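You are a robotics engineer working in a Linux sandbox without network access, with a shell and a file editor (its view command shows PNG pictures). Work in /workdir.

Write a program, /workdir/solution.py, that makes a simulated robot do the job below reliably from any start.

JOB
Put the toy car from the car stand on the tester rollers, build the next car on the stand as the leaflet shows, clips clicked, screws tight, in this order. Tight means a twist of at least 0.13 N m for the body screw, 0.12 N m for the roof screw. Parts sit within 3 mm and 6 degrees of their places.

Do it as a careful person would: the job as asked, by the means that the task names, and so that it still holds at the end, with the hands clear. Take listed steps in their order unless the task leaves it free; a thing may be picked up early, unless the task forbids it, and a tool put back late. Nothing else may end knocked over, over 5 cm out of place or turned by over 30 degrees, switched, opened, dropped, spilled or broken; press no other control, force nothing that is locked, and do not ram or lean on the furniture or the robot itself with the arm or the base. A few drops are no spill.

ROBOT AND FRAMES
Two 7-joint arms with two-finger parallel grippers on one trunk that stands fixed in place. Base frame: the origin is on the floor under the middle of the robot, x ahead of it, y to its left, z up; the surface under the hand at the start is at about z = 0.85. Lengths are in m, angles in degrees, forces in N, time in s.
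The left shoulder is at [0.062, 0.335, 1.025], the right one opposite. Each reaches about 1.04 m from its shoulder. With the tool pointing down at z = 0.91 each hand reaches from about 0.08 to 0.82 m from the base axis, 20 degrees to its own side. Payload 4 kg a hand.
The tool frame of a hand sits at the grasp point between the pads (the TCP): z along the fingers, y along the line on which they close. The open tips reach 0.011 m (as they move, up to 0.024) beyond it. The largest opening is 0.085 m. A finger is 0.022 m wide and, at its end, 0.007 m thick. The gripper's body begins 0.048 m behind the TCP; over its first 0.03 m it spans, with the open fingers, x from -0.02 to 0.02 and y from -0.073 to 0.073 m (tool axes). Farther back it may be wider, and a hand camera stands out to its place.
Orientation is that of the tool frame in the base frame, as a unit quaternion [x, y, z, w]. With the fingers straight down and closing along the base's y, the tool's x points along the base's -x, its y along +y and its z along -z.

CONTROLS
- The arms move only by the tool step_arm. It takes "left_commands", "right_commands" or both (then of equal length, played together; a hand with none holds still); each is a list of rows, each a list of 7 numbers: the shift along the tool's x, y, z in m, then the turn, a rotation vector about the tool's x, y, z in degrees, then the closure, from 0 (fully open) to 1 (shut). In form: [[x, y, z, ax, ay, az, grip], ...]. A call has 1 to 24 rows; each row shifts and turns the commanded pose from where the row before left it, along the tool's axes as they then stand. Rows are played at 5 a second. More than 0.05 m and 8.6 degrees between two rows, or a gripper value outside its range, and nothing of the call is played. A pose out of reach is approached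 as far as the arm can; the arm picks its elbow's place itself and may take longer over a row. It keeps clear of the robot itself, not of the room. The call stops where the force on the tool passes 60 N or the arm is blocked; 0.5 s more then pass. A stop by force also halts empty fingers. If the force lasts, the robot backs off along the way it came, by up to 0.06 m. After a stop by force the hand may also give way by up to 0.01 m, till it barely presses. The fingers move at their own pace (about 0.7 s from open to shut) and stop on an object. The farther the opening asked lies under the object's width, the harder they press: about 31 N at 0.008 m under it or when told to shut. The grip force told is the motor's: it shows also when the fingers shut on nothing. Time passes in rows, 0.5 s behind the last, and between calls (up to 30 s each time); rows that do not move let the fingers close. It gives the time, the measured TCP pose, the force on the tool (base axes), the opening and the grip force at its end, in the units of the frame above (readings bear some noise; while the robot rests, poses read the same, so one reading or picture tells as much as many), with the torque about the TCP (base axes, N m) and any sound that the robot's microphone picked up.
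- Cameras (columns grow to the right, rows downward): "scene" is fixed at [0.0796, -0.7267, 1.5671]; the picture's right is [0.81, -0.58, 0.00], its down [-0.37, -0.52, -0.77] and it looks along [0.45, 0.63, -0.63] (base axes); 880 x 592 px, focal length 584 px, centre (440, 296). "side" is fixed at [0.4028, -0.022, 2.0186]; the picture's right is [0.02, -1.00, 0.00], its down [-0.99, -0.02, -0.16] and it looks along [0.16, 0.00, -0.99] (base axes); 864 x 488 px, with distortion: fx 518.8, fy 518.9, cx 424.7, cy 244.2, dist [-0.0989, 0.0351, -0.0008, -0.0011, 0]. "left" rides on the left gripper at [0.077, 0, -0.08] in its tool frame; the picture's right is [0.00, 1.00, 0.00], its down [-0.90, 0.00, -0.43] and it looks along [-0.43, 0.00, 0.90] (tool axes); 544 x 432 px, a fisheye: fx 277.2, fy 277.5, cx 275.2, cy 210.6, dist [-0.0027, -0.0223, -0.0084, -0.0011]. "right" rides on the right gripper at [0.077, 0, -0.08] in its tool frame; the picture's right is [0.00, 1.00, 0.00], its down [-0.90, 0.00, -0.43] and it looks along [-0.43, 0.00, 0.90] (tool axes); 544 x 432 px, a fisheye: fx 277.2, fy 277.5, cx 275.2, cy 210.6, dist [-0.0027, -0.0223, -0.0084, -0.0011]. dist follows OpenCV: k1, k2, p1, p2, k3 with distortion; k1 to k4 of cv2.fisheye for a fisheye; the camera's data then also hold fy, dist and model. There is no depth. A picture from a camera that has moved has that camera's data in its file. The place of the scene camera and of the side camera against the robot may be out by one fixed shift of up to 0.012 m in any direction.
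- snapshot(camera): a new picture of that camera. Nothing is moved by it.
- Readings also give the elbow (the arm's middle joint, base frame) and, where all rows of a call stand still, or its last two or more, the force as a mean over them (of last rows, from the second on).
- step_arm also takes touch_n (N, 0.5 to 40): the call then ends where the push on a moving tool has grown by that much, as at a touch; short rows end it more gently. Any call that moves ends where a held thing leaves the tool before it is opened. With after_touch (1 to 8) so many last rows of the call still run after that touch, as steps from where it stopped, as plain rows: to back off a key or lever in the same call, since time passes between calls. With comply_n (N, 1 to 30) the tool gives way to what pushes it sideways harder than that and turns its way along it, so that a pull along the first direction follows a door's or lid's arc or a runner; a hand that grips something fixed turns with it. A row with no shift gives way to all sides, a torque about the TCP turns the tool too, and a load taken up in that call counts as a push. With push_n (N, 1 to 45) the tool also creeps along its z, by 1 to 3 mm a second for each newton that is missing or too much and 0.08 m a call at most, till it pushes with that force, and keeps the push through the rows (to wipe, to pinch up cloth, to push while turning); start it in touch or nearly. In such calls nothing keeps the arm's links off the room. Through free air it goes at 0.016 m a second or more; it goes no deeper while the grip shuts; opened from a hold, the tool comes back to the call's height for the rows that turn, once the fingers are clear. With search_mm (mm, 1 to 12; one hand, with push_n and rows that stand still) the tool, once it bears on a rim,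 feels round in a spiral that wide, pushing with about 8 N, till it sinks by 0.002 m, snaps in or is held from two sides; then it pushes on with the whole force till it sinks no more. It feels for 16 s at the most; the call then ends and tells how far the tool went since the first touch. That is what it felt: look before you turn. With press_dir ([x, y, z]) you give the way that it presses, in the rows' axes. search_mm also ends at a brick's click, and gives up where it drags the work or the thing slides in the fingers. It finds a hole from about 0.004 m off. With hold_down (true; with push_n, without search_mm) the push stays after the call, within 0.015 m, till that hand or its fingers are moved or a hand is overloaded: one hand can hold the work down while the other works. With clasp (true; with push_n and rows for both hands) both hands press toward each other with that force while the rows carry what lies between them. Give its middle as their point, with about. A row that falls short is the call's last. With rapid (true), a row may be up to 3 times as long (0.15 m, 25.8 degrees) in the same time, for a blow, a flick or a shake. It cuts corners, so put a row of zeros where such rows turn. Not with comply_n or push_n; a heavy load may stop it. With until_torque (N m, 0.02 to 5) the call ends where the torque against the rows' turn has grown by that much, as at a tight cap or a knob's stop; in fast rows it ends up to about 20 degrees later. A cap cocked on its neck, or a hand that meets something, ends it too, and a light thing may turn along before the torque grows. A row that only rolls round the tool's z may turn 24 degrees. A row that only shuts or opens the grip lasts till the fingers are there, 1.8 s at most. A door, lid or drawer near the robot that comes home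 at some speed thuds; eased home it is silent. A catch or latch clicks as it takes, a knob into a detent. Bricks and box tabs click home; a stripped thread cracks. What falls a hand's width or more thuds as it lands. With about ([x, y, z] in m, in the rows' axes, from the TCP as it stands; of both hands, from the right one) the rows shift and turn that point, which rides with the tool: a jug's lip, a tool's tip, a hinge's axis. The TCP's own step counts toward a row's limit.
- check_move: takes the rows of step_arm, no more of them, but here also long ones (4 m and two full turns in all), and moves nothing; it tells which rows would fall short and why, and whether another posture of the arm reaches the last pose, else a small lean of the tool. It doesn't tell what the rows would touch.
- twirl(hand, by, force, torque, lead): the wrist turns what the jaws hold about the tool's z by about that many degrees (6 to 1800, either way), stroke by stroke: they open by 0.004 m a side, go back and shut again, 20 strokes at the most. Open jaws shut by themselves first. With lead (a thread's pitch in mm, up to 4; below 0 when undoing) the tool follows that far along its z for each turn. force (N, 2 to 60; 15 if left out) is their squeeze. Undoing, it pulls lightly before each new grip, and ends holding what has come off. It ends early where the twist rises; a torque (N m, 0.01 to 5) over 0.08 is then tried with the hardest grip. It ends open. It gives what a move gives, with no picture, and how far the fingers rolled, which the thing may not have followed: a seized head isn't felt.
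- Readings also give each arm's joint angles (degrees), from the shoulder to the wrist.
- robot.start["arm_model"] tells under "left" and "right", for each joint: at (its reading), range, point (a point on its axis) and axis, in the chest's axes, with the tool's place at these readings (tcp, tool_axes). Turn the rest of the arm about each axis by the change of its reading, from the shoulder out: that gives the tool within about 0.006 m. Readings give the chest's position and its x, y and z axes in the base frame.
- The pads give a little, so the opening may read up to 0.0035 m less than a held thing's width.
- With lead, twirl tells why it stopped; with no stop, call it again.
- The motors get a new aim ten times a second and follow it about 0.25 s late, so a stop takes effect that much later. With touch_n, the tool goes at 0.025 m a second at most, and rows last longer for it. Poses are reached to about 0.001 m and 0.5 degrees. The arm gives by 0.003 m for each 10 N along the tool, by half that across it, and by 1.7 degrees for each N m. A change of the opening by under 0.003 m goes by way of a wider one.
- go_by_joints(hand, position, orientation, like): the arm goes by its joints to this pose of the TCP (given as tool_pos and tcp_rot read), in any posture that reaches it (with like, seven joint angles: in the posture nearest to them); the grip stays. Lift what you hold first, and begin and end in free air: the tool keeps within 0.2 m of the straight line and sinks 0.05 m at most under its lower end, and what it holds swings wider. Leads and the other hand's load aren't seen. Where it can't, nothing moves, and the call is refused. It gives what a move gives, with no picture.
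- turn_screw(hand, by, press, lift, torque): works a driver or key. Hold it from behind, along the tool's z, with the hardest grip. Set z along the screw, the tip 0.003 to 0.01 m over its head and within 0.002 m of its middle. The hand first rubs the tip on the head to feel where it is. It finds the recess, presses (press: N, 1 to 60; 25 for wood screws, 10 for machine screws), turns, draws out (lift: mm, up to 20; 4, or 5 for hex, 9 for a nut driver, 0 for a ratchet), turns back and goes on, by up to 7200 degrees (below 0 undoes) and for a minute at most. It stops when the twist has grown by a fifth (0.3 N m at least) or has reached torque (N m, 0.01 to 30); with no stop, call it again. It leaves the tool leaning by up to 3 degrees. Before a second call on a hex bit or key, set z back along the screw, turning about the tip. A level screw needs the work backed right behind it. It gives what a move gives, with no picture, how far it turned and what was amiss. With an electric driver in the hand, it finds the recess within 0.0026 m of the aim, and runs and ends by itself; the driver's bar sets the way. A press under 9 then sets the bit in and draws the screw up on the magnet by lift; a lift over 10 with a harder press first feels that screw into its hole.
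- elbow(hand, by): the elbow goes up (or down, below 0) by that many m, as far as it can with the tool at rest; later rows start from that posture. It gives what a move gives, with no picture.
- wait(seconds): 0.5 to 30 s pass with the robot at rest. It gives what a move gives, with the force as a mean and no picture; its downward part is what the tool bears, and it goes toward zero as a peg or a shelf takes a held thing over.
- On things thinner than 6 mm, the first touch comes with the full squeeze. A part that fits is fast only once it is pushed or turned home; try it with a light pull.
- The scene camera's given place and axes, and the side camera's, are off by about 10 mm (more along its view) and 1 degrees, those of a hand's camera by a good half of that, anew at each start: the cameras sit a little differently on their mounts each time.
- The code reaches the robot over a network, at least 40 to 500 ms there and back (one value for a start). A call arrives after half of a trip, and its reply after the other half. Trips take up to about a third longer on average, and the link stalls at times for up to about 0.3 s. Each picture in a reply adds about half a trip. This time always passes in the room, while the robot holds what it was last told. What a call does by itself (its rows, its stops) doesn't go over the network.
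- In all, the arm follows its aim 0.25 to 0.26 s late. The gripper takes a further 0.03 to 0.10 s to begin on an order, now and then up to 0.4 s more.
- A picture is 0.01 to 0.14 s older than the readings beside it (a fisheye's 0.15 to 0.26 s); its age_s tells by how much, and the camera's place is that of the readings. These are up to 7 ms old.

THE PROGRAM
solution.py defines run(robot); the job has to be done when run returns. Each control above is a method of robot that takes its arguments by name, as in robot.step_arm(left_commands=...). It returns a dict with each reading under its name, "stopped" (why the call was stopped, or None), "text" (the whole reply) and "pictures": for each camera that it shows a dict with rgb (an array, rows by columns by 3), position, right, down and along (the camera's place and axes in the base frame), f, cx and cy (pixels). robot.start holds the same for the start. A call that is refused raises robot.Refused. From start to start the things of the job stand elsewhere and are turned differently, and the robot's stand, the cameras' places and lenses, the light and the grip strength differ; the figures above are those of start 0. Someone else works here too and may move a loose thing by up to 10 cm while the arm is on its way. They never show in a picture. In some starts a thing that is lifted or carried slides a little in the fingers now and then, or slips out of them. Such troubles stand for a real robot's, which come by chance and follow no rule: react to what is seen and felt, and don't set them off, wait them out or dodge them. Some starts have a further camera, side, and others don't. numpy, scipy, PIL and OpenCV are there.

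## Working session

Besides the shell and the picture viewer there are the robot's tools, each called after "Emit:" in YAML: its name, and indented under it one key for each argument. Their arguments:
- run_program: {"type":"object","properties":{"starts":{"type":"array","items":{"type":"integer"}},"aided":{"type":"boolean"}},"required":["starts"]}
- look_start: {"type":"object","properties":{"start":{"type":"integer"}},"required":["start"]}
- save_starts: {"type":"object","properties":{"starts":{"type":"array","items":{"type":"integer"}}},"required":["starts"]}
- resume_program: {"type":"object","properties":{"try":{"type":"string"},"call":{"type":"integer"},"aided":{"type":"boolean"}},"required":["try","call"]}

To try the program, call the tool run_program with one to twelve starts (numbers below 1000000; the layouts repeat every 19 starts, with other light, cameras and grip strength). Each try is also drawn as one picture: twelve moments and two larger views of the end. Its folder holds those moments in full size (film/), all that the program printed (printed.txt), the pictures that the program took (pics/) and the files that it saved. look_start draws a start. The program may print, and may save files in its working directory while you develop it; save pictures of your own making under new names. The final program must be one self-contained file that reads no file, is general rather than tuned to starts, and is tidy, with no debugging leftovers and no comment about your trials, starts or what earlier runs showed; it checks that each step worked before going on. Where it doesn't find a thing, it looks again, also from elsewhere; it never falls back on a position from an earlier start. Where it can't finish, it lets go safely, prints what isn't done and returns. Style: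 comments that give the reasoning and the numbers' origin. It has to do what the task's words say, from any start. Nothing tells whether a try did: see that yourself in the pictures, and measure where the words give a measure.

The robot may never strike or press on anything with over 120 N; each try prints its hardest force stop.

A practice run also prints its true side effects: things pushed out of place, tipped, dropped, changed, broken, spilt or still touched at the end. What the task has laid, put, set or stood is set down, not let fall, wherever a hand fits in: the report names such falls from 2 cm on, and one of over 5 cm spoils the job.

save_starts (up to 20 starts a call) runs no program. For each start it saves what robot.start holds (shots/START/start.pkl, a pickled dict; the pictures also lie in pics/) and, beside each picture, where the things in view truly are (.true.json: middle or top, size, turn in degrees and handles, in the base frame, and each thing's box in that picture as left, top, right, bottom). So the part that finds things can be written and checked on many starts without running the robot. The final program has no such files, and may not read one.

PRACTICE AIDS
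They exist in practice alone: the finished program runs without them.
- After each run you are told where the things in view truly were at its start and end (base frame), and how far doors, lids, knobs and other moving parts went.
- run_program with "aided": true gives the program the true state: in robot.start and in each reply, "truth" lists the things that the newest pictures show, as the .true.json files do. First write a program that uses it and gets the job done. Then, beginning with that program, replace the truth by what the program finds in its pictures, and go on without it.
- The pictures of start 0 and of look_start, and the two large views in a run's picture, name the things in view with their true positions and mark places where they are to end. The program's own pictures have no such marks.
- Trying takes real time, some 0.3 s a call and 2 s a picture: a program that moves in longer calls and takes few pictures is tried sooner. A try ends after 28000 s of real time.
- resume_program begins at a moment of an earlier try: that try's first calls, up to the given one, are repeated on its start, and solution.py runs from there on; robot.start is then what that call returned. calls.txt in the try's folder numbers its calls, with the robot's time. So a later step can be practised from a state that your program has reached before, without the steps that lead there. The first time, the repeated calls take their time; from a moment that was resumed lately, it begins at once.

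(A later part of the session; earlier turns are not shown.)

```bash
cd /workdir; cat dev/src/30_vision.py dev/src/35_calibration.py
```

```text
# ----------------------------------------------------------------------------
# Pictures, and fitting a shape's edges to them.
# ----------------------------------------------------------------------------

# The hand camera's nominal place in the tool frame (its axes: right, down, along).
CAMERA = frame([0.077, 0, -0.08], turn([0, -25.5, 0]) @ turn([0, 0, 90]))


def finger_reach(width):
    """How far the tips stand beyond the TCP: 11 mm open, 24 mm shut, on a 57 mm link."""
    return 0.024 - 0.057 + np.sqrt(0.057 ** 2 - ((width - 0.012) / 2) ** 2)


def hand_shape(width):
    """The fingers and, roughly, the linkage behind them, as far as they block the view."""
    inner, tip = width / 2 / MM, finger_reach(width) / MM
    return Shape(cores=[(-12, 12, inner, inner + 14, tip - 45, tip),
                        (-12, 12, -inner - 14, -inner, tip - 45, tip),
                        (-20, 20, inner - 6, inner + 36, -70, tip - 38),
                        (-20, 20, -inner - 36, 6 - inner, -70, tip - 38),
                        (-22, 22, -75, 75, -150, -40)])


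# Hue in degrees, saturation and value, each from low to high, once the light's cast is taken out.
COLOURS = {"red": ((-10, 8), (0.33, 1), (0.3, 2)),
           "brown": ((9, 24), (0.3, 0.65), (0.08, 0.8)),
           "orange": ((15, 28), (0.5, 1), (0.3, 2)),
           "tan": ((33, 50), (0.18, 0.37), (0.15, 2)),
           "yellow": ((41, 60), (0.45, 1), (0.3, 2)),
           "green": ((128, 155), (0.33, 0.7), (0.15, 2)),
           "teal": ((175, 202), (0.28, 0.6), (0.15, 0.75)),
           "blue": ((199, 222), (0.52, 1), (0.25, 2)),
           "dark": ((-360, 360), (0, 0.3), (0, 0.37)),
           "black": ((-360, 360), (0, 0.4), (0, 0.22)),
           "white": ((-360, 360), (0, 0.12), (0.75, 2)),
           "bare": ((-360, 360), (0, 0.19), (0.42, 2)),
           "grey": ((-360, 360), (0, 0.19), (0, 2))}

FAINT_EDGE = 0.03  # contrast per pixel that stands clear of the cameras' noise


class View:
    """One picture of a hand's fisheye camera."""

    def __init__(self, picture, tcp, width, mount):
        # The camera's axes are told with more digits than the tool's quaternion.
        axes = np.array([picture["right"], picture["down"], picture["along"]], float).T
        self.tool = frame(tcp, Rotation.from_matrix(axes).as_matrix() @ CAMERA[:3, :3].T)
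        self.nominal = self.tool @ CAMERA
        self.focal = np.array([picture["f"], picture.get("fy", picture["f"])])
        self.centre = np.array([picture["cx"], picture["cy"]])
        self.lens = np.array(picture["dist"], float)[:4]
        self.rgb = np.asarray(picture["rgb"])[:, :, :3]
        self.size = np.array(self.rgb.shape[1::-1])
        self.hand = hand_shape(width)
        self.tone = cv2.GaussianBlur(self.rgb.astype(np.float32) / 255, (0, 0), 0.6)
        self.maps = {}
        self.mount(mount)

    def mount(self, error):
        """Set the camera's true place, given the error of its mount."""
        self.pose = self.nominal @ error
        self.eye = self.pose[:3, 3]

    def _bend(self, angle):
        k, square = self.lens, angle * angle
        return 1 + square * (k[0] + square * (k[1] + square * (k[2] + square * k[3])))

    def project(self, points):
        local = (points - self.eye) @ self.pose[:3, :3]
        radius = np.hypot(local[..., 0], local[..., 1]) + 1e-12
        angle = np.minimum(np.arctan2(radius, local[..., 2]), 1.4)
        return local[..., :2] * (angle * self._bend(angle) / radius)[..., None] * self.focal + self.centre

    def local_rays(self, pixels):
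        plane = (np.asarray(pixels, float) - self.centre) / self.focal
        bent = np.linalg.norm(plane, axis=-1) + 1e-12
        angle = bent
        for _ in range(6):
            angle = np.minimum(bent / self._bend(angle), 1.4)
        return np.concatenate([plane * (np.sin(angle) / bent)[..., None], np.cos(angle)[..., None]], -1)

    def on_level(self, pixels, z):
        """Where the pixels' rays meet the level z."""
        rays = self.local_rays(pixels) @ self.pose[:3, :3].T
        return self.eye + rays * ((z - self.eye[2]) / np.minimum(rays[..., 2], -0.05))[..., None]

    def in_frame(self, pixels):
        # The fisheye's image circle ends about one radian off its axis.
        return (((pixels > 3) & (pixels < self.size - 3)).all(-1)
                & (np.linalg.norm((pixels - self.centre) / self.focal, axis=-1) < 0.97))

    def sees(self, points, others=()):
        """Which points are in the picture and hidden neither by the hand nor by the others."""
        points = np.atleast_2d(points)
        seen = self.in_frame(self.project(points))
        for shape, pose in [(self.hand, self.tool), *others]:
            back = inverse(pose)
            seen &= ~shape.hides(apply(back, self.eye), apply(back, points))
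        return seen

    def edges(self, shape, pose, others=()):
        """The shape's visible edge samples: points, their pixels, and normals in the picture."""
        points, tangents = shape.edges(apply(inverse(pose), self.eye))
        points, tangents = apply(pose, points), tangents @ pose[:3, :3].T
        pixels = self.project(points)
        along = self.project(points + tangents * MM) - pixels
        scale = self.focal[0] * MM / np.linalg.norm(points - self.eye, axis=1)
        # An edge seen end-on has no direction in the picture.
        keep = self.sees(points, [(shape, pose), *others]) & (np.linalg.norm(along, axis=1) > 0.3 * scale)
        return points[keep], pixels[keep], unit(along[keep])[:, ::-1] * [1, -1]

    def read(self, image, pixels):
        grid = pixels.reshape(-1, pixels.shape[-2], 2).astype(np.float32)
        values = cv2.remap(image, grid[..., 0], grid[..., 1], cv2.INTER_LINEAR,
                           borderMode=cv2.BORDER_REPLICATE)
        return values.reshape(pixels.shape[:-1] + image.shape[2:])

    def clear(self):
        """1 where a pixel shows the room, 0 where it shows the hand or lies outside the image circle."""
        pixels = np.stack(np.meshgrid(*(np.arange(4, side, 8) for side in self.size)), -1)
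        points = apply(self.pose, 0.2 * self.local_rays(pixels)).reshape(-1, 3)
        seen = self.sees(points).reshape(pixels.shape[:2]).astype(np.float32)
        return cv2.resize(cv2.erode(seen, np.ones((3, 3)), borderValue=0), tuple(self.size))

    def hsv(self):
        # Most of what is in view is grey or white, which gives the cast. Burnt-out white has none.
        brightest, dimmest = self.tone.max(2), self.tone.min(2)
        grey = self.tone[(brightest > 0.25) & (brightest < 0.95) & (dimmest > 0.75 * brightest)]
        cast = np.median(grey / grey.mean(1, keepdims=True), 0) if len(grey) else np.ones(3)
        share = np.clip((1 - dimmest) / 0.2, 0, 1)[..., None]
        hsv = cv2.cvtColor((self.tone / cast ** share).astype(np.float32), cv2.COLOR_RGB2HSV)
        hsv[..., 0] = wrap(hsv[..., 0] - 120) + 120
        hsv[..., 2] /= np.percentile(hsv[..., 2][self.clear > 0.5], 92)  # the white bench counts as 1
        return hsv

    def likeness(self, colour):
        """How well each pixel has the colour, 0 to 1."""
        if colour not in self.maps:
            low, high = np.array(COLOURS[colour], np.float32).T
            inside = np.minimum(self.hsv - low, high - self.hsv) / np.float32([6, 0.08, 0.12])
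            likeness = np.clip(inside + 1, 0, 1).prod(2)
            if colour == "grey":
                # Grey and white things show only by being lighter or darker than their ground.
                shade = cv2.cvtColor(self.rgb, cv2.COLOR_RGB2GRAY)
                ratio = (shade + np.float32(20)) / (cv2.medianBlur(shade, 51) + np.float32(20))
                likeness *= cv2.dilate(np.clip(np.abs(np.log(ratio)) / 0.2, 0, 1), np.ones((2, 2)))
            self.maps[colour] = likeness
        return self.maps[colour]

    def edge_map(self):
        """Each pixel's edge as a vector: its clearness, at twice its normal's angle."""
        shade = np.sqrt(self.tone)
        across, down = (cv2.Scharr(shade, -1, *order) / 32 for order in ((1, 0), (0, 1)))
        doubled = np.stack([(across ** 2 - down ** 2).sum(2), (2 * across * down).sum(2)], -1)
        power = (across ** 2 + down ** 2).sum(2, keepdims=True)
        return cv2.GaussianBlur(doubled * power / (power + FAINT_EDGE ** 2) / (power + 1e-9), (0, 0), 0.7)

    def contrast(self, pixels, normals, reach):
        """Edge strength across each sample, every half pixel out to reach."""
        steps = np.arange(-2 * reach - 1, 2 * reach + 2) / 2
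        line = pixels[:, None] + steps[:, None] * normals[:, None]
        aside = normals[:, None, ::-1] * [1, -1]
        profile = sum(self.read(self.tone, line + k * aside) for k in (-1, 0, 1)) / 3
        slope = np.linalg.norm(profile[:, 2:] - profile[:, :-2], axis=2)
        # Dark parts have faint edges; scale by the local brightness, the same along a profile.
        return steps[1:-1], slope / np.sqrt(profile.mean((1, 2)) + 0.05)[:, None]


def find_edges(view, pixels, normals, reach):
    """For each sample, the offset in pixels to the best edge nearby, and how clear that is."""
    steps, strength = view.contrast(pixels, normals, reach + 1)
    peak = (strength[:, 1:-1] >= strength[:, :-2]) & (strength[:, 1:-1] > strength[:, 2:])
    merit = peak * np.sqrt(strength[:, 1:-1]) * np.exp(-0.5 * (steps[1:-1] / (0.7 * reach)) ** 2)
    rows, best = np.arange(len(pixels)), merit.argmax(1)
    before, at, after = (strength[rows, best + k] for k in range(3))
    fraction = 0.25 * (before - after) / np.minimum(before - 2 * at + after, -1e-6)
    clear = peak[rows, best] * at ** 2 / (at ** 2 + FAINT_EDGE ** 2)
    return steps[best + 1] + np.clip(fraction, -0.25, 0.25), clear


def slide(shape, pose, views, spans, others=()):
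    """The pose, shifted by up to spans (mm, along its own axes) to where most of its edges show."""
    shifts = 1.5 * MM * np.array(list(itertools.product(*(np.arange(-(span // 1.5), span // 1.5 + 1) for span in spans))))
    merit = np.zeros(len(shifts))
    for view in views:
        points, pixels, normals = (part[::3] for part in view.edges(shape, pose, others))
        if len(points) > 2:
            drift = np.stack([view.project(points + axis * MM) - pixels for axis in pose[:3, :3].T]) / MM
            doubled = np.stack([normals[:, 0] ** 2 - normals[:, 1] ** 2, 2 * normals.prod(1)], 1)
            merit += np.tensordot(view.read(view.edge_map, pixels + np.tensordot(shifts, drift, 1)), doubled, 2)
    return pose @ frame(shifts[merit.argmax()]) if merit.any() else pose


def fit(shape, pose, views, slack, reaches=(5, 3, 2, 2), others=(), axes=np.eye(3), prior=None):
    """Refine a pose until the shape's edges lie on edges in the views.

    slack: how far it may stray from prior (default: the first pose), in mm
    along and degrees about axes. Returns the pose and the share of the
    visible edges that were found, 0 to 1.
    """
    prior = pose if prior is None else prior
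    stiffness = 1 / (np.array(slack, float) * np.repeat([MM, np.pi / 180], 3)) ** 2
    quality = 0.0
    for reach in reaches:
        middle = apply(pose, shape.middle)
        rows, offsets, weights = [], [], []
        for view in views:
            points, pixels, normals = view.edges(shape, pose, others)
            if len(points) < 3:
                continue
            shift, clear = find_edges(view, pixels, normals, reach)
            pull = np.stack([((view.project(points + axis * 1e-4) - pixels) * normals).sum(1)
                             for axis in np.eye(3)], 1) / 1e-4
            rows.append(np.hstack([pull @ axes, np.cross(points - middle, pull) @ axes]))
            offsets.append(shift)
            weights.append(clear)
        if not rows:
            return pose, 0.0
        rows, offsets, weights = np.vstack(rows), np.concatenate(offsets), np.concatenate(weights)
        strayed = np.concatenate([(middle - apply(prior, shape.middle)) @ axes,
                                  np.radians(turn_vector(pose[:3, :3] @ prior[:3, :3].T)) @ axes])
        step = np.zeros(6)
        for scale in np.array([0.8, 0.5, 0.35, 0.3]) * reach:
            # Neighbouring samples share their errors, so each counts as one pixel uncertain.
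            robust = weights / (1 + ((offsets - rows @ step) / scale) ** 2) ** 2
            step = np.linalg.solve((rows.T * robust) @ rows + np.diag(stiffness),
                                   (rows.T * robust) @ offsets - stiffness * strayed)
        spin = turn(np.degrees(axes @ step[3:]))
        pose = frame(middle + axes @ step[:3] + spin @ (pose[:3, 3] - middle), spin @ pose[:3, :3])
        quality = float(np.mean(weights * np.exp(-0.5 * ((offsets - rows @ step) / 0.8) ** 2)))
    return pose, quality



# ----------------------------------------------------------------------------
# The hand cameras sit up to about 12 mm and 1 degree off their told places,
# far more than the parts' play. Spots seen from several poses give the error.
# ----------------------------------------------------------------------------

BENCH = 0.85


def square(middle, half):
    """An area, as (x0, x1, y0, y1)."""
    return middle[0] - half, middle[0] + half, middle[1] - half, middle[1] + half


def level_grid(area, cell):
    """The x and y of a grid's cells; x runs along the rows."""
    return np.stack(np.meshgrid(np.arange(*area[:2], cell), np.arange(*area[2:], cell)), -1)


def at_height(flat, z):
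    return np.concatenate([flat, np.full(flat.shape[:-1] + (1,), z)], -1)


def landmarks(view):
    """SIFT spots of the view, redrawn as from straight above so that all views look alike."""
    cell, coarse, level = 0.8 * MM, 8, BENCH + 15 * MM
    middle = (view.on_level(view.centre, level) + view.eye) / 2
    grid = at_height(level_grid(square(middle, 0.32), cell), level)
    picture = view.read(cv2.cvtColor(view.rgb, cv2.COLOR_RGB2GRAY), view.project(grid))
    few = grid[::coarse, ::coarse]
    seen = view.sees(few.reshape(-1, 3)).reshape(few.shape[:2]).astype(np.uint8)
    seen = cv2.resize(cv2.erode(seen, np.ones((3, 3))), picture.shape[::-1], interpolation=cv2.INTER_NEAREST)
    sift = cv2.SIFT_create(1500, contrastThreshold=0.02, enable_precise_upscale=True)
    # Large blobs have no sharp middle.
    spots, codes = sift.compute(picture, [spot for spot in sift.detect(picture, seen) if spot.size < 12])
    if len(spots) < 2:
        return None
    points = grid[0, 0] + at_height(np.array([spot.pt for spot in spots]) * cell, 0.0)
    return points, view.local_rays(view.project(points)), codes


def calibrate(views):
    """The mount's error that makes matched rays meet, and how many pairs then do."""
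    marks = [landmarks(view) for view in views]
    pairs = []
    for i, j in itertools.combinations([k for k, mark in enumerate(marks) if mark], 2):
        for best, second in cv2.BFMatcher().knnMatch(marks[i][2], marks[j][2], k=2):
            a, b = best.queryIdx, best.trainIdx
            if best.distance < 0.7 * second.distance and flat_distance(marks[i][0][a], marks[j][0][b]) < 0.05:
                pairs.append((i, j, marks[i][1][a], marks[j][1][b]))
    if len(pairs) < 50:
        return np.eye(4), 0
    first, second, rays_a, rays_b = map(np.array, zip(*pairs))
    nominal = np.array([view.nominal for view in views])

    def misses(x):
        """How far each pair of rays is from sharing a plane, in pixels."""
        poses = nominal @ frame(x[:3] * MM, turn(x[3:]))
        a = np.einsum("nij,nj->ni", poses[first, :3, :3], rays_a)
        b = np.einsum("nij,nj->ni", poses[second, :3, :3], rays_b)
        base = unit(poses[second, :3, 3] - poses[first, :3, 3])
        spread = np.sqrt((np.cross(base, a) ** 2 + np.cross(base, b) ** 2).sum(1))
        return (np.cross(a, b) * base).sum(1) / spread * views[0].focal[0]

    x = np.zeros(6)
    for scale in (4.0, 0.4):
        x = least_squares(misses, x, loss="cauchy", f_scale=scale, x_scale=[1, 1, 1, 0.2, 0.2, 0.2]).x
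    return frame(x[:3] * MM, turn(x[3:])), int((np.abs(misses(x)) < 0.5).sum())
```

```bash
cd /workdir; cat dev/src/37_finding.py dev/src/40_arm.py
```

```text
# ----------------------------------------------------------------------------
# Finding a thing: where its colour shows from all sides, how it would have to
# lie to fill that space, and whether its edges are there.
# ----------------------------------------------------------------------------

ROUND = 24  # the symmetry of a round thing: a grasp every 15 degrees is choice enough


class Kind:
    """What a thing looks like and how it may lie.

    skin: the part of it that has the colour. levels: how high over the bench
    its lowest point may be, in mm. symmetry: in how many yaws it looks the
    same. tilt: by how many degrees it may lean. rings: radii of the circles
    on its top, for things whose colour does not set them off. accent: a colour
    and a line of points, in mm, that have it. falls: the turns, as rotation
    vectors, by which it may have toppled.
    """

    def __init__(self, shape, colour, skin=None, levels=(0, 5), symmetry=1, tilt=0.1, rings=(),
                 accent=None, falls=()):
        self.shape, self.colour, self.levels, self.symmetry = shape, colour, levels, symmetry
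        self.tilt, self.rings, self.accent = tilt, rings, accent
        skin = skin or shape
        self.centre, self.cell = skin.middle, max(1.5 * MM, skin.radius / 24)
        self.skin = skin.filling(max(skin.radius / 5, 5 * MM), 1.5 * MM)
        # Points around the skin, where its colour has to end.
        reach = 6 * self.cell
        around = np.random.default_rng(0).uniform(skin.low - reach, skin.high + reach, (2000, 3))
        self.halo = around[np.abs(skin.distance(around) - 4 * self.cell) < 2 * self.cell][:400]
        self.large = shape.radius > 0.04
        self.rests = [self.resting(turn(vector)) for vector in [(0, 0, 0), *falls]]

    def resting(self, rot):
        """The pose with this orientation that has the skin over the origin and the lowest point at 0."""
        centre = rot @ self.centre
        return frame([-centre[0], -centre[1], -(self.shape.corners @ rot[2]).min()], rot)

    def turned(self, rest, step):
        """The resting pose in all yaws that look different."""
        return [frame(yaw=yaw) @ rest for yaw in np.arange(0, 360 / self.symmetry if upright(rest) else 360, step)]

    def pattern(self, pose):
        """Points that count for the colour and against it, with their weights."""
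        skin, halo = apply(pose, self.skin), apply(pose, self.halo)
        halo = halo[halo[:, 2] > skin[:, 2].mean()]  # lower ones may lie behind the thing in every view
        weights = np.repeat([1 / len(skin), -0.6 / len(halo)], [len(skin), len(halo)])
        return np.vstack([skin, halo]), weights

    def twins(self, pose):
        """All poses that look like this one."""
        if self.symmetry == ROUND and abs(pose[2, 2]) < 0.9:
            pose = pose @ frame(yaw=-np.degrees(np.arctan2(pose[2, 0], pose[2, 1])))  # x level, as in its rest
        return [pose @ frame(yaw=360 * k / self.symmetry) for k in range(self.symmetry)]


def trust(view, points, pixels):
    """A view's say about points: none where the hand hides them, more where they are near."""
    return view.read(view.clear, pixels) * 0.25 / np.linalg.norm(points - view.eye, axis=-1)


def consensus(views, colour, points):
    """How well the views agree that the points have the colour, 0 to 1."""
    total, weight = 0.0, 0.4  # so that one far view alone cannot be sure
    for view in views:
        pixels = view.project(points)
        say = trust(view, points, pixels)
        total, weight = total + say * view.read(view.likeness(colour), pixels), weight + say
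    return total / weight


def edge_field(views, area, cell, z):
    """The edges that lie on a level, as complex numbers: clearness, and twice the normal's angle."""
    coarse = 8
    few = at_height(level_grid(area, cell * coarse), z)
    size = (few.shape[1] * coarse, few.shape[0] * coarse)
    field, clutter, weight = 0.0, 0.0, 0.5
    for view in views:
        pixels = view.project(few)
        say = cv2.resize(trust(view, few, pixels).astype(np.float32) ** 2, size)
        shade = np.sqrt(view.read(view.hsv[..., 2], cv2.resize(pixels, size)))
        slope = (cv2.Scharr(shade, -1, 1, 0) + 1j * cv2.Scharr(shade, -1, 0, 1)) / 32 * MM / cell
        edge = say * slope ** 2 / (np.abs(slope) ** 2 + (0.4 * FAINT_EDGE) ** 2)
        field, clutter, weight = field + edge, clutter + np.abs(edge), weight + say
    return cv2.resize(few[..., :2], size), field / weight, clutter / weight


def best_views(views, point, count, others=()):
    """The nearest views that show the point."""
    showing = [view for view in views if view.sees(point, others)[0]]
    return sorted(showing, key=lambda view: np.linalg.norm(view.eye - point))[:count]


def summits(response, span, least):
    """The rows and columns of a map's peaks, the highest first."""
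    peaks = np.argwhere((response == cv2.dilate(response, np.ones((span, span)))) & (response > least))
    return [tuple(peak) for peak in peaks[np.argsort(-response[tuple(peaks.T)])]]


def colour_spots(kind, views, area, rests):
    """Places where a patch of the kind's colour and outline stands out."""
    cell = max(2 * kind.cell, 3.5 * MM)
    grid = level_grid(area, cell)
    heights = BENCH + np.linspace(*kind.levels, 3) * MM + apply(rests[0], kind.centre)[2]
    agreed = np.max([consensus(views, kind.colour, at_height(grid, z)) for z in heights], 0).astype(np.float32)
    agreed = cv2.GaussianBlur(agreed, (0, 0), 0.7)
    bins = (np.arange(-16, 18) - 0.5) * cell
    response = 0.0
    for rest in rests:
        for pose in kind.turned(rest, 15):
            points, weights = kind.pattern(pose)
            kernel = np.histogram2d(points[:, 1], points[:, 0], bins, weights=weights)[0]
            response = np.maximum(response, cv2.filter2D(agreed, -1, kernel, borderType=cv2.BORDER_CONSTANT))
    return [grid[peak] for peak in summits(response, 7, 0.1)]


def ring_poses(kind, views, area):
    """Poses of an upright round thing at which the circles on its top show."""
    cell = 1.25 * MM
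    steps = np.arange(-11, 12) * cell / MM
    around = steps + 1j * steps[:, None]
    band = sum(np.exp(-0.5 * (np.abs(around) - radius) ** 2) / radius for radius in kind.rings)
    kernel = band / band.sum() * np.exp(2j * np.angle(around))
    responses = []
    for level in kind.levels:
        grid, field, _ = edge_field(views, area, cell, BENCH + level * MM + kind.shape.high[2])
        responses.append(sum(cv2.filter2D(part(field), -1, part(kernel)) for part in (np.real, np.imag)))
    best = np.argmax(responses, 0)
    return [frame([*grid[peak], BENCH + kind.levels[best[peak]] * MM])
            for peak in summits(np.max(responses, 0), 11, 0.15)]


def attitudes(kind, views, spot, rests):
    """The poses near a spot that best fill the space of the kind's colour, best first."""
    cell, play = kind.cell, np.arange(-4, 5)
    half = cell * (np.ceil(np.linalg.norm(kind.halo - kind.centre, axis=1).max() / cell) + play[-1] + 1)
    flat = level_grid(square(spot, half), cell)
    lifts = np.arange(int(np.ceil(np.ptp(kind.levels) * MM / cell)) + 1)
    heights = np.concatenate([kind.pattern(rest)[0][:, 2] for rest in rests])
    floor, corner = BENCH + kind.levels[0] * MM, np.array([-half, -half, heights.min()])
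    space = np.array([consensus(views, kind.colour, at_height(flat, floor + corner[2] + k * cell))
                      for k in range(int(np.ptp(heights) / cell) + len(lifts) + 1)])
    shifts = np.array(list(itertools.product(play, play, lifts)))
    strides = np.array([1, space.shape[2], space.shape[1] * space.shape[2]])
    found = []
    for rest in rests:
        scores, poses = [], []
        for pose in kind.turned(rest, 5 if kind.large else 15):
            points, weights = kind.pattern(pose)
            cells = np.round((points - corner) / cell).astype(int)
            filled = space.ravel()[(shifts @ strides)[:, None] + cells @ strides] @ weights
            scores.append(filled.max())
            poses.append(shifted(pose, np.array([*spot, floor]) + cell * shifts[filled.argmax()]))
        scores = np.array(scores)
        found += [(scores[k], poses[k])
                  for k in np.flatnonzero((scores >= np.roll(scores, 1)) & (scores >= np.roll(scores, -1)))]
    found.sort(key=first, reverse=True)
    return [pose for filled, pose in found[:3 + len(rests)] if filled > max(0.15, 0.75 * found[0][0])]


def colour_match(kind, pose, views, others):
    """How well the colours at a pose suit the kind, 0 to 1."""
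    match = 1.0 if kind.rings else np.sqrt(consensus(views, kind.colour, apply(pose, kind.skin)).mean())
    if kind.accent:
        colour, points = kind.accent[0], apply(pose, np.array(kind.accent[1]) * MM)
        votes = [view.read(view.likeness(colour), view.project(points))[view.sees(points, [(kind.shape, pose), *others])]
                 for view in views]
        match *= 0.5 + 0.5 * np.concatenate([*votes, [0.5] * 5]).mean()
    return match


def refine(kind, pose, views, others=()):
    """Fit a rough pose. Returns a score from 0 to 1, for which edges and colour both count, and the pose."""
    middle = apply(pose, kind.shape.middle)
    beside = [(shape, place) for shape, place in others if flat_distance(place[:3, 3], middle) < shape.radius + 0.08]
    near = best_views(views, middle, 5, beside)
    if len(near) < 2:
        return 0.0, pose
    tilt, lift = kind.tilt if upright(pose) else 8, min(6, np.ptp(kind.levels))
    slack = (5, 5, lift + 0.05, tilt, tilt, 10)
    if kind.large:
        # Its many parallel edges trap the fit, which still gets the angles about right.
        pose, _ = fit(kind.shape, pose, near, slack, (6, 4), beside)
        pose = slide(kind.shape, pose, near, (9, 18, lift), beside)
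    pose, quality = fit(kind.shape, pose, near, slack, (4, 3, 2, 2), beside)
    # Few things lie toppled, and with so many more poses to choose from one fits by chance.
    return quality * colour_match(kind, pose, near, beside) * (1 if upright(pose) else 0.8), pose


def either_way(kind, best, views, others):
    """Try the poses that a fit confuses with the best one.

    Most things look much alike from both ends, a square one from all sides.
    A toppled one may lie askew or lean on something.
    """
    pose = best[1]
    width, length, _ = kind.shape.high - kind.shape.low
    yaws = () if kind.symmetry > 1 else (90, 180, 270) if abs(width - length) < 4 * MM else (180,)
    turns = [(0, 0, yaw) for yaw in yaws]
    if not upright(pose):
        turns += [angle * axis for angle in (-15, 15) for axis in (pose[2, :3], unit(np.cross(UP, pose[2, :3])))]
    starts = [pose @ frame(kind.centre, turn(vector)) @ frame(-kind.centre) for vector in turns]
    return max([best, *(refine(kind, start, views, others) for start in starts)], key=first)


def find(kind, views, area, others=()):
    """Things of this kind in the area, as (score, pose), best first. others are known (shape, pose)."""
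    def vacant(spot):
        return all(shape.distance(apply(inverse(pose), [[*spot, apply(pose, shape.middle)[2]]]))[0] > 3 * MM
                   for shape, pose in others)

    groups = []
    if kind.rings:
        groups += [[pose] for pose in ring_poses(kind, views, area) if vacant(pose[:2, 3])][:10]
    rests = kind.rests[1:] if kind.rings else kind.rests
    if rests:
        for spot in list(filter(vacant, colour_spots(kind, views, area, rests)))[:12 if kind.rings else 4]:
            near = best_views(views, apply(rests[0], kind.centre) + [*spot, BENCH + kind.levels[0] * MM], 5)
            groups.append(attitudes(kind, near, spot, rests) if len(near) > 1 else [])
    found = [max((refine(kind, pose, views, others) for pose in poses), key=first) for poses in groups if poses]
    found = [either_way(kind, entry, views, others) for entry in found if entry[0] > 0.6 * max(map(first, found))]
    distinct = []
    for score, pose in sorted(found, key=first, reverse=True):
        if all(flat_distance(apply(pose, kind.centre), apply(other, kind.centre)) > 12 * MM for _, other in distinct):
            distinct.append((score, pose))
    return distinct

# ----------------------------------------------------------------------------
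# Moving an arm.
# ----------------------------------------------------------------------------

FULL_OPENING = 0.085
WRIST = 0.31  # from the TCP back to the wrist's centre (arm_model)
UPPER_ARM, FOREARM = 0.421, 0.314
STRETCH = 0.722  # shoulder to wrist: 0.735 with the elbow straight, less a margin
POINTING_DOWN = np.diag([-1.0, 1.0, -1.0])
FINGER_HALF = 10.7  # half a finger's width, in mm


class Trouble(Exception):
    """A step went wrong; the caller looks again or gives up."""


def hand_pose(point, yaw, lean=0.0):
    """The tool pointing down, turned by yaw, then leaning its tips toward its camera's side."""
    return frame(point, turn([0, 0, yaw]) @ POINTING_DOWN @ turn([0, lean, 0]))


def lean_and_yaw(pose):
    """Split a tool's orientation into a lean (a level rotation vector) and a yaw."""
    axis = np.cross(-UP, pose[:3, 2])
    lean = unit(axis) * np.degrees(np.arctan2(np.linalg.norm(axis), -pose[2, 2]))
    return lean, yaw_of(turn(-lean) @ pose[:3, :3] @ POINTING_DOWN)


def viewpoint(target, distance, yaw, slant):
    """The tool pose whose camera looks at target from distance, slant degrees off the plumb."""
    tool = hand_pose((0, 0, 0), yaw, 25.5 - slant)
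    camera = tool @ CAMERA
    return shifted(tool, np.asarray(target) - distance * camera[:3, 2] - camera[:3, 3])


@functools.cache
def hand_solid(width):
    """The room that the hand takes, its fingers width mm apart.

    A finger is 6.5 mm thick at its end and twice that from 5.5 mm up. Linkage,
    wrist and camera are known less well and get some millimetres to spare.
    """
    inner, tip = width / 2, finger_reach(width * MM) / MM
    fingers = [(-FINGER_HALF, FINGER_HALF, *sorted([side * inner, side * (inner + thick)]), tip - 45, tip - back)
               for side in (-1, 1) for thick, back in ((6.5, 0), (13.3, 5.5))]
    span = min(inner + 45, 75)
    return Shape(cores=[*fingers, (-20, 20, -span, span, -80, tip - 38), (20, 105, -40, 40, -115, -55)],
                 rods=[(2, (0, 0), 50, -360, -75)])


class Arm:
    def __init__(self, robot, side):
        self.robot, self.side = robot, side
        self.sign = 1 if side == "left" else -1
        self.shoulder = np.array([0.062, 0.335 * self.sign, 1.025])
        # Beside the bench's work area, where the other hand never goes.
        self.park = hand_pose((0.3, 0.55 * self.sign, 1.15), 120 * self.sign)
        self.reply = robot.start
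        self.aim = self.tool  # the commanded pose, which rows are counted from
        self.closure = 0.0
        self.mount = None  # the camera's error, once it is calibrated
        self.load, self.hold = None, None  # the part in the fingers, and its pose in the tool frame
        self.gripped = 0.0  # the opening with the part in the fingers
        self.heard = ""
        self.refused = []  # poses that proved to be out of reach

    @property
    def tool(self):
        return frame(self.reply[self.side + "_tool_pos"],
                     Rotation.from_quat(self.reply[self.side + "_tcp_rot"]).as_matrix())

    @property
    def width(self):
        return self.reply[self.side + "_gripper_width"]

    def call(self, control, **arguments):
        try:
            reply = getattr(self.robot, control)(**arguments)
        except self.robot.Refused as refusal:
            raise Trouble(f"{control} was refused: {refusal}") from refusal
        self.heard += " ".join(line for line in reply["text"].splitlines() if line.startswith("heard"))
        if self.side + "_tool_pos" in reply:
            self.reply = reply
        return reply

    def heading(self, point):
        return np.degrees(np.arctan2(point[1] - self.shoulder[1], point[0] - self.shoulder[0]))

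    def roll(self, pose):
        """The tool's yaw against the arm's heading, 0 to 360: the last joint's ends lie at both."""
        return (lean_and_yaw(pose)[1] - self.heading(pose[:3, 3] - WRIST * pose[:3, 2])) % 360

    def extends_to(self, pose):
        """Whether elbow and wrist allow the pose. The wrist bends by 120 degrees at the most."""
        line = pose[:3, 3] - WRIST * pose[:3, 2] - self.shoulder
        length = np.linalg.norm(line)
        if not 0.26 < length < STRETCH:
            return False
        angle = np.arccos((length ** 2 + FOREARM ** 2 - UPPER_ARM ** 2) / (2 * length * FOREARM))
        forearm = turn(unit(np.cross(UP, line)) * np.degrees(angle)) @ unit(line)
        return forearm @ pose[:3, 2] > np.cos(np.radians(112))

    def reaches(self, pose):
        trunk_gap = np.linalg.norm(apply(pose, [(0.1, 0, -0.08), (0, 0, -WRIST)])[:, :2], axis=1).min()
        return (self.extends_to(pose) and trunk_gap > 0.18 and 20 < self.roll(pose) < 340
                and not any(np.linalg.norm((pose - bad)[:3] * [0.1, 0.1, 0.1, 1]) < 0.04 for bad in self.refused))

    def drawn_in(self, pose):
        """A high pose, moved toward the shoulder if it is too far out."""
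        inward = (self.shoulder - pose[:3, 3] + WRIST * pose[:3, 2]) * [1, 1, 0]
        return next(filter(self.extends_to, (shifted(pose, inward * share) for share in np.arange(0, 0.3, 0.015))), pose)

    def path(self, poses, step):
        """Rows through the poses, eased at both ends, never rolling across the last joint's gap."""
        knots = []
        for pose in poses:
            lean, yaw = lean_and_yaw(pose)
            knots.append([*pose[:3, 3], *lean, wrap(yaw - self.roll(pose)) + self.roll(pose)])
        knots = np.array(knots)
        legs = np.diff(knots, axis=0)
        # Rows may hold 50 mm and 8.6 degrees. On a leaning hand, lean and yaw partly add up.
        lean, yaw = np.linalg.norm(legs[:, 3:6], axis=1), np.abs(legs[:, 6])
        cost = np.maximum(np.linalg.norm(legs[:, :3], axis=1) / step, np.sqrt(lean ** 2 + yaw ** 2 + 1.2 * lean * yaw) / 8.2)
        marks = np.concatenate([[0], np.cumsum(cost + 1e-6)])
        pace = np.ones(int(np.ceil(marks[-1])))
        if step > 0.005 and marks[-1] > 1:
            pace = np.concatenate([[0.5], pace[1:], [0.5, 0.2]])
        at = np.cumsum(pace) / pace.sum() * marks[-1]
        rows = np.stack([np.interp(at, marks, column) for column in knots.T], 1)
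        return [frame(row[:3], turn(row[3:6]) @ hand_pose(row[:3], row[6])[:3, :3]) for row in rows]

    def _play(self, poses, **options):
        """Play absolute poses as rows. Returns whether a touch that was asked for stopped them."""
        for start in range(0, len(poses), 24):
            chain = [self.aim, *poses[start:start + 24]]
            steps = [inverse(a) @ b for a, b in zip(chain, chain[1:])]
            rows = [[*map(float, s[:3, 3]), *map(float, turn_vector(s[:3, :3])), self.closure] for s in steps]
            reply = self.call("step_arm", **{self.side + "_commands": rows}, **options)
            self.aim = chain[-1]
            if "out of reach" in reply["text"]:
                self.aim = self.tool
                self.refused.append(poses[-1])
                raise Trouble("a pose is out of reach")
            if reply["stopped"]:
                self.aim = self._stopping_place(chain)
            if self.load and self.width < max(2 * MM, self.gripped - 3 * MM):
                raise Trouble("it slipped out of the fingers")
            if reply["stopped"] and not options:
                raise Trouble(f"the move was stopped: {reply['stopped']}")
            if reply["stopped"]:
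                return True
        return False

    def _stopping_place(self, chain):
        """After a stop the commanded pose lies on the rows' line, as far along as the tool got."""
        tool = self.tool
        between = [frame(a[:3, 3] + share * (b - a)[:3, 3],
                         a[:3, :3] @ turn(share * turn_vector(a[:3, :3].T @ b[:3, :3])))
                   for a, b in zip(chain, chain[1:]) for share in np.linspace(0, 1, 11)]
        misses = [np.linalg.norm((pose - tool)[:3] * [0.1, 0.1, 0.1, 1]) for pose in between]
        return between[int(np.argmin(misses))] if min(misses) < 3 * MM else tool

    def move(self, *goals, step=0.045, rest=False):
        """Move through the goals. Pictures are up to 0.26 s old, so the hand rests before one."""
        self._play(self.path([self.aim, *goals], step) + [goals[-1]] * (2 if rest else 0))

    def rise(self, height, rest=False):
        self.move(raised(self.aim, height), step=0.015, rest=rest)

    def feel(self, depth, force, step=0.002):
        """Go down slowly until the push has grown by force. Returns whether it has."""
        return self._play(self.path([self.aim, raised(self.aim, -depth)], step), touch_n=force)

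    def settle(self, goal, within=0.5 * MM, tries=3):
        """Reach a pose closely. The joints stick by about 1 mm; a dying wiggle frees them."""
        wiggle = [frame(goal[:3, 3] + 1.2 * MM * size, goal[:3, :3] @ turn([0.3 * size] * 3))
                  for size in np.linspace(1, 0, 9) * (-1) ** np.arange(9)]
        for _ in range(tries):
            self._play(self.path([self.aim, goal], 0.015) + wiggle)
            tool = self.tool
            if flat_distance(tool[:3, 3], goal[:3, 3]) < within and abs(tool[2, 3] - goal[2, 3]) < 2 * within:
                return
            # Most of what is left is an offset of the commanded pose: count rows from there.
            self.aim = frame(goal[:3, 3] + 0.75 * (tool - goal)[:3, 3],
                             turn(0.75 * turn_vector(tool[:3, :3] @ goal[:3, :3].T)) @ goal[:3, :3])

    def set_opening(self, width):
        """The opening for the moves to come."""
        self.closure = float(np.clip(1 - width / FULL_OPENING, 0, 1))

    def open_to(self, width):
        self.set_opening(width)
        self._play([self.aim])

    def ratchet(self, angle, squeezed, torque):
        """Grip, roll by angle, let go and roll back, as often as fits into one call.

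        Returns how far it rolled, or 0 if the twist grew by torque.
        """
        count = int(np.ceil(angle / 24))  # a row that only rolls may turn 24 degrees
        rows = [[0, 0, 0, 0, 0, roll, closure]
                for closure, way in ((1 - squeezed / FULL_OPENING, 1), (self.closure, -1))
                for roll in (0, *[way * angle / count] * count, 0)]
        strokes = 24 // len(rows)
        if not self.call("step_arm", **{self.side + "_commands": rows * strokes}, until_torque=torque)["stopped"]:
            return angle * strokes
        self.aim = self.tool
        self._play([self.aim])
        return 0

    def look(self):
        reply = self.call("snapshot", camera=self.side)
        mount = np.eye(4) if self.mount is None else self.mount
        return View(reply["pictures"][self.side], self.tool[:3, 3], self.width, mount)
```

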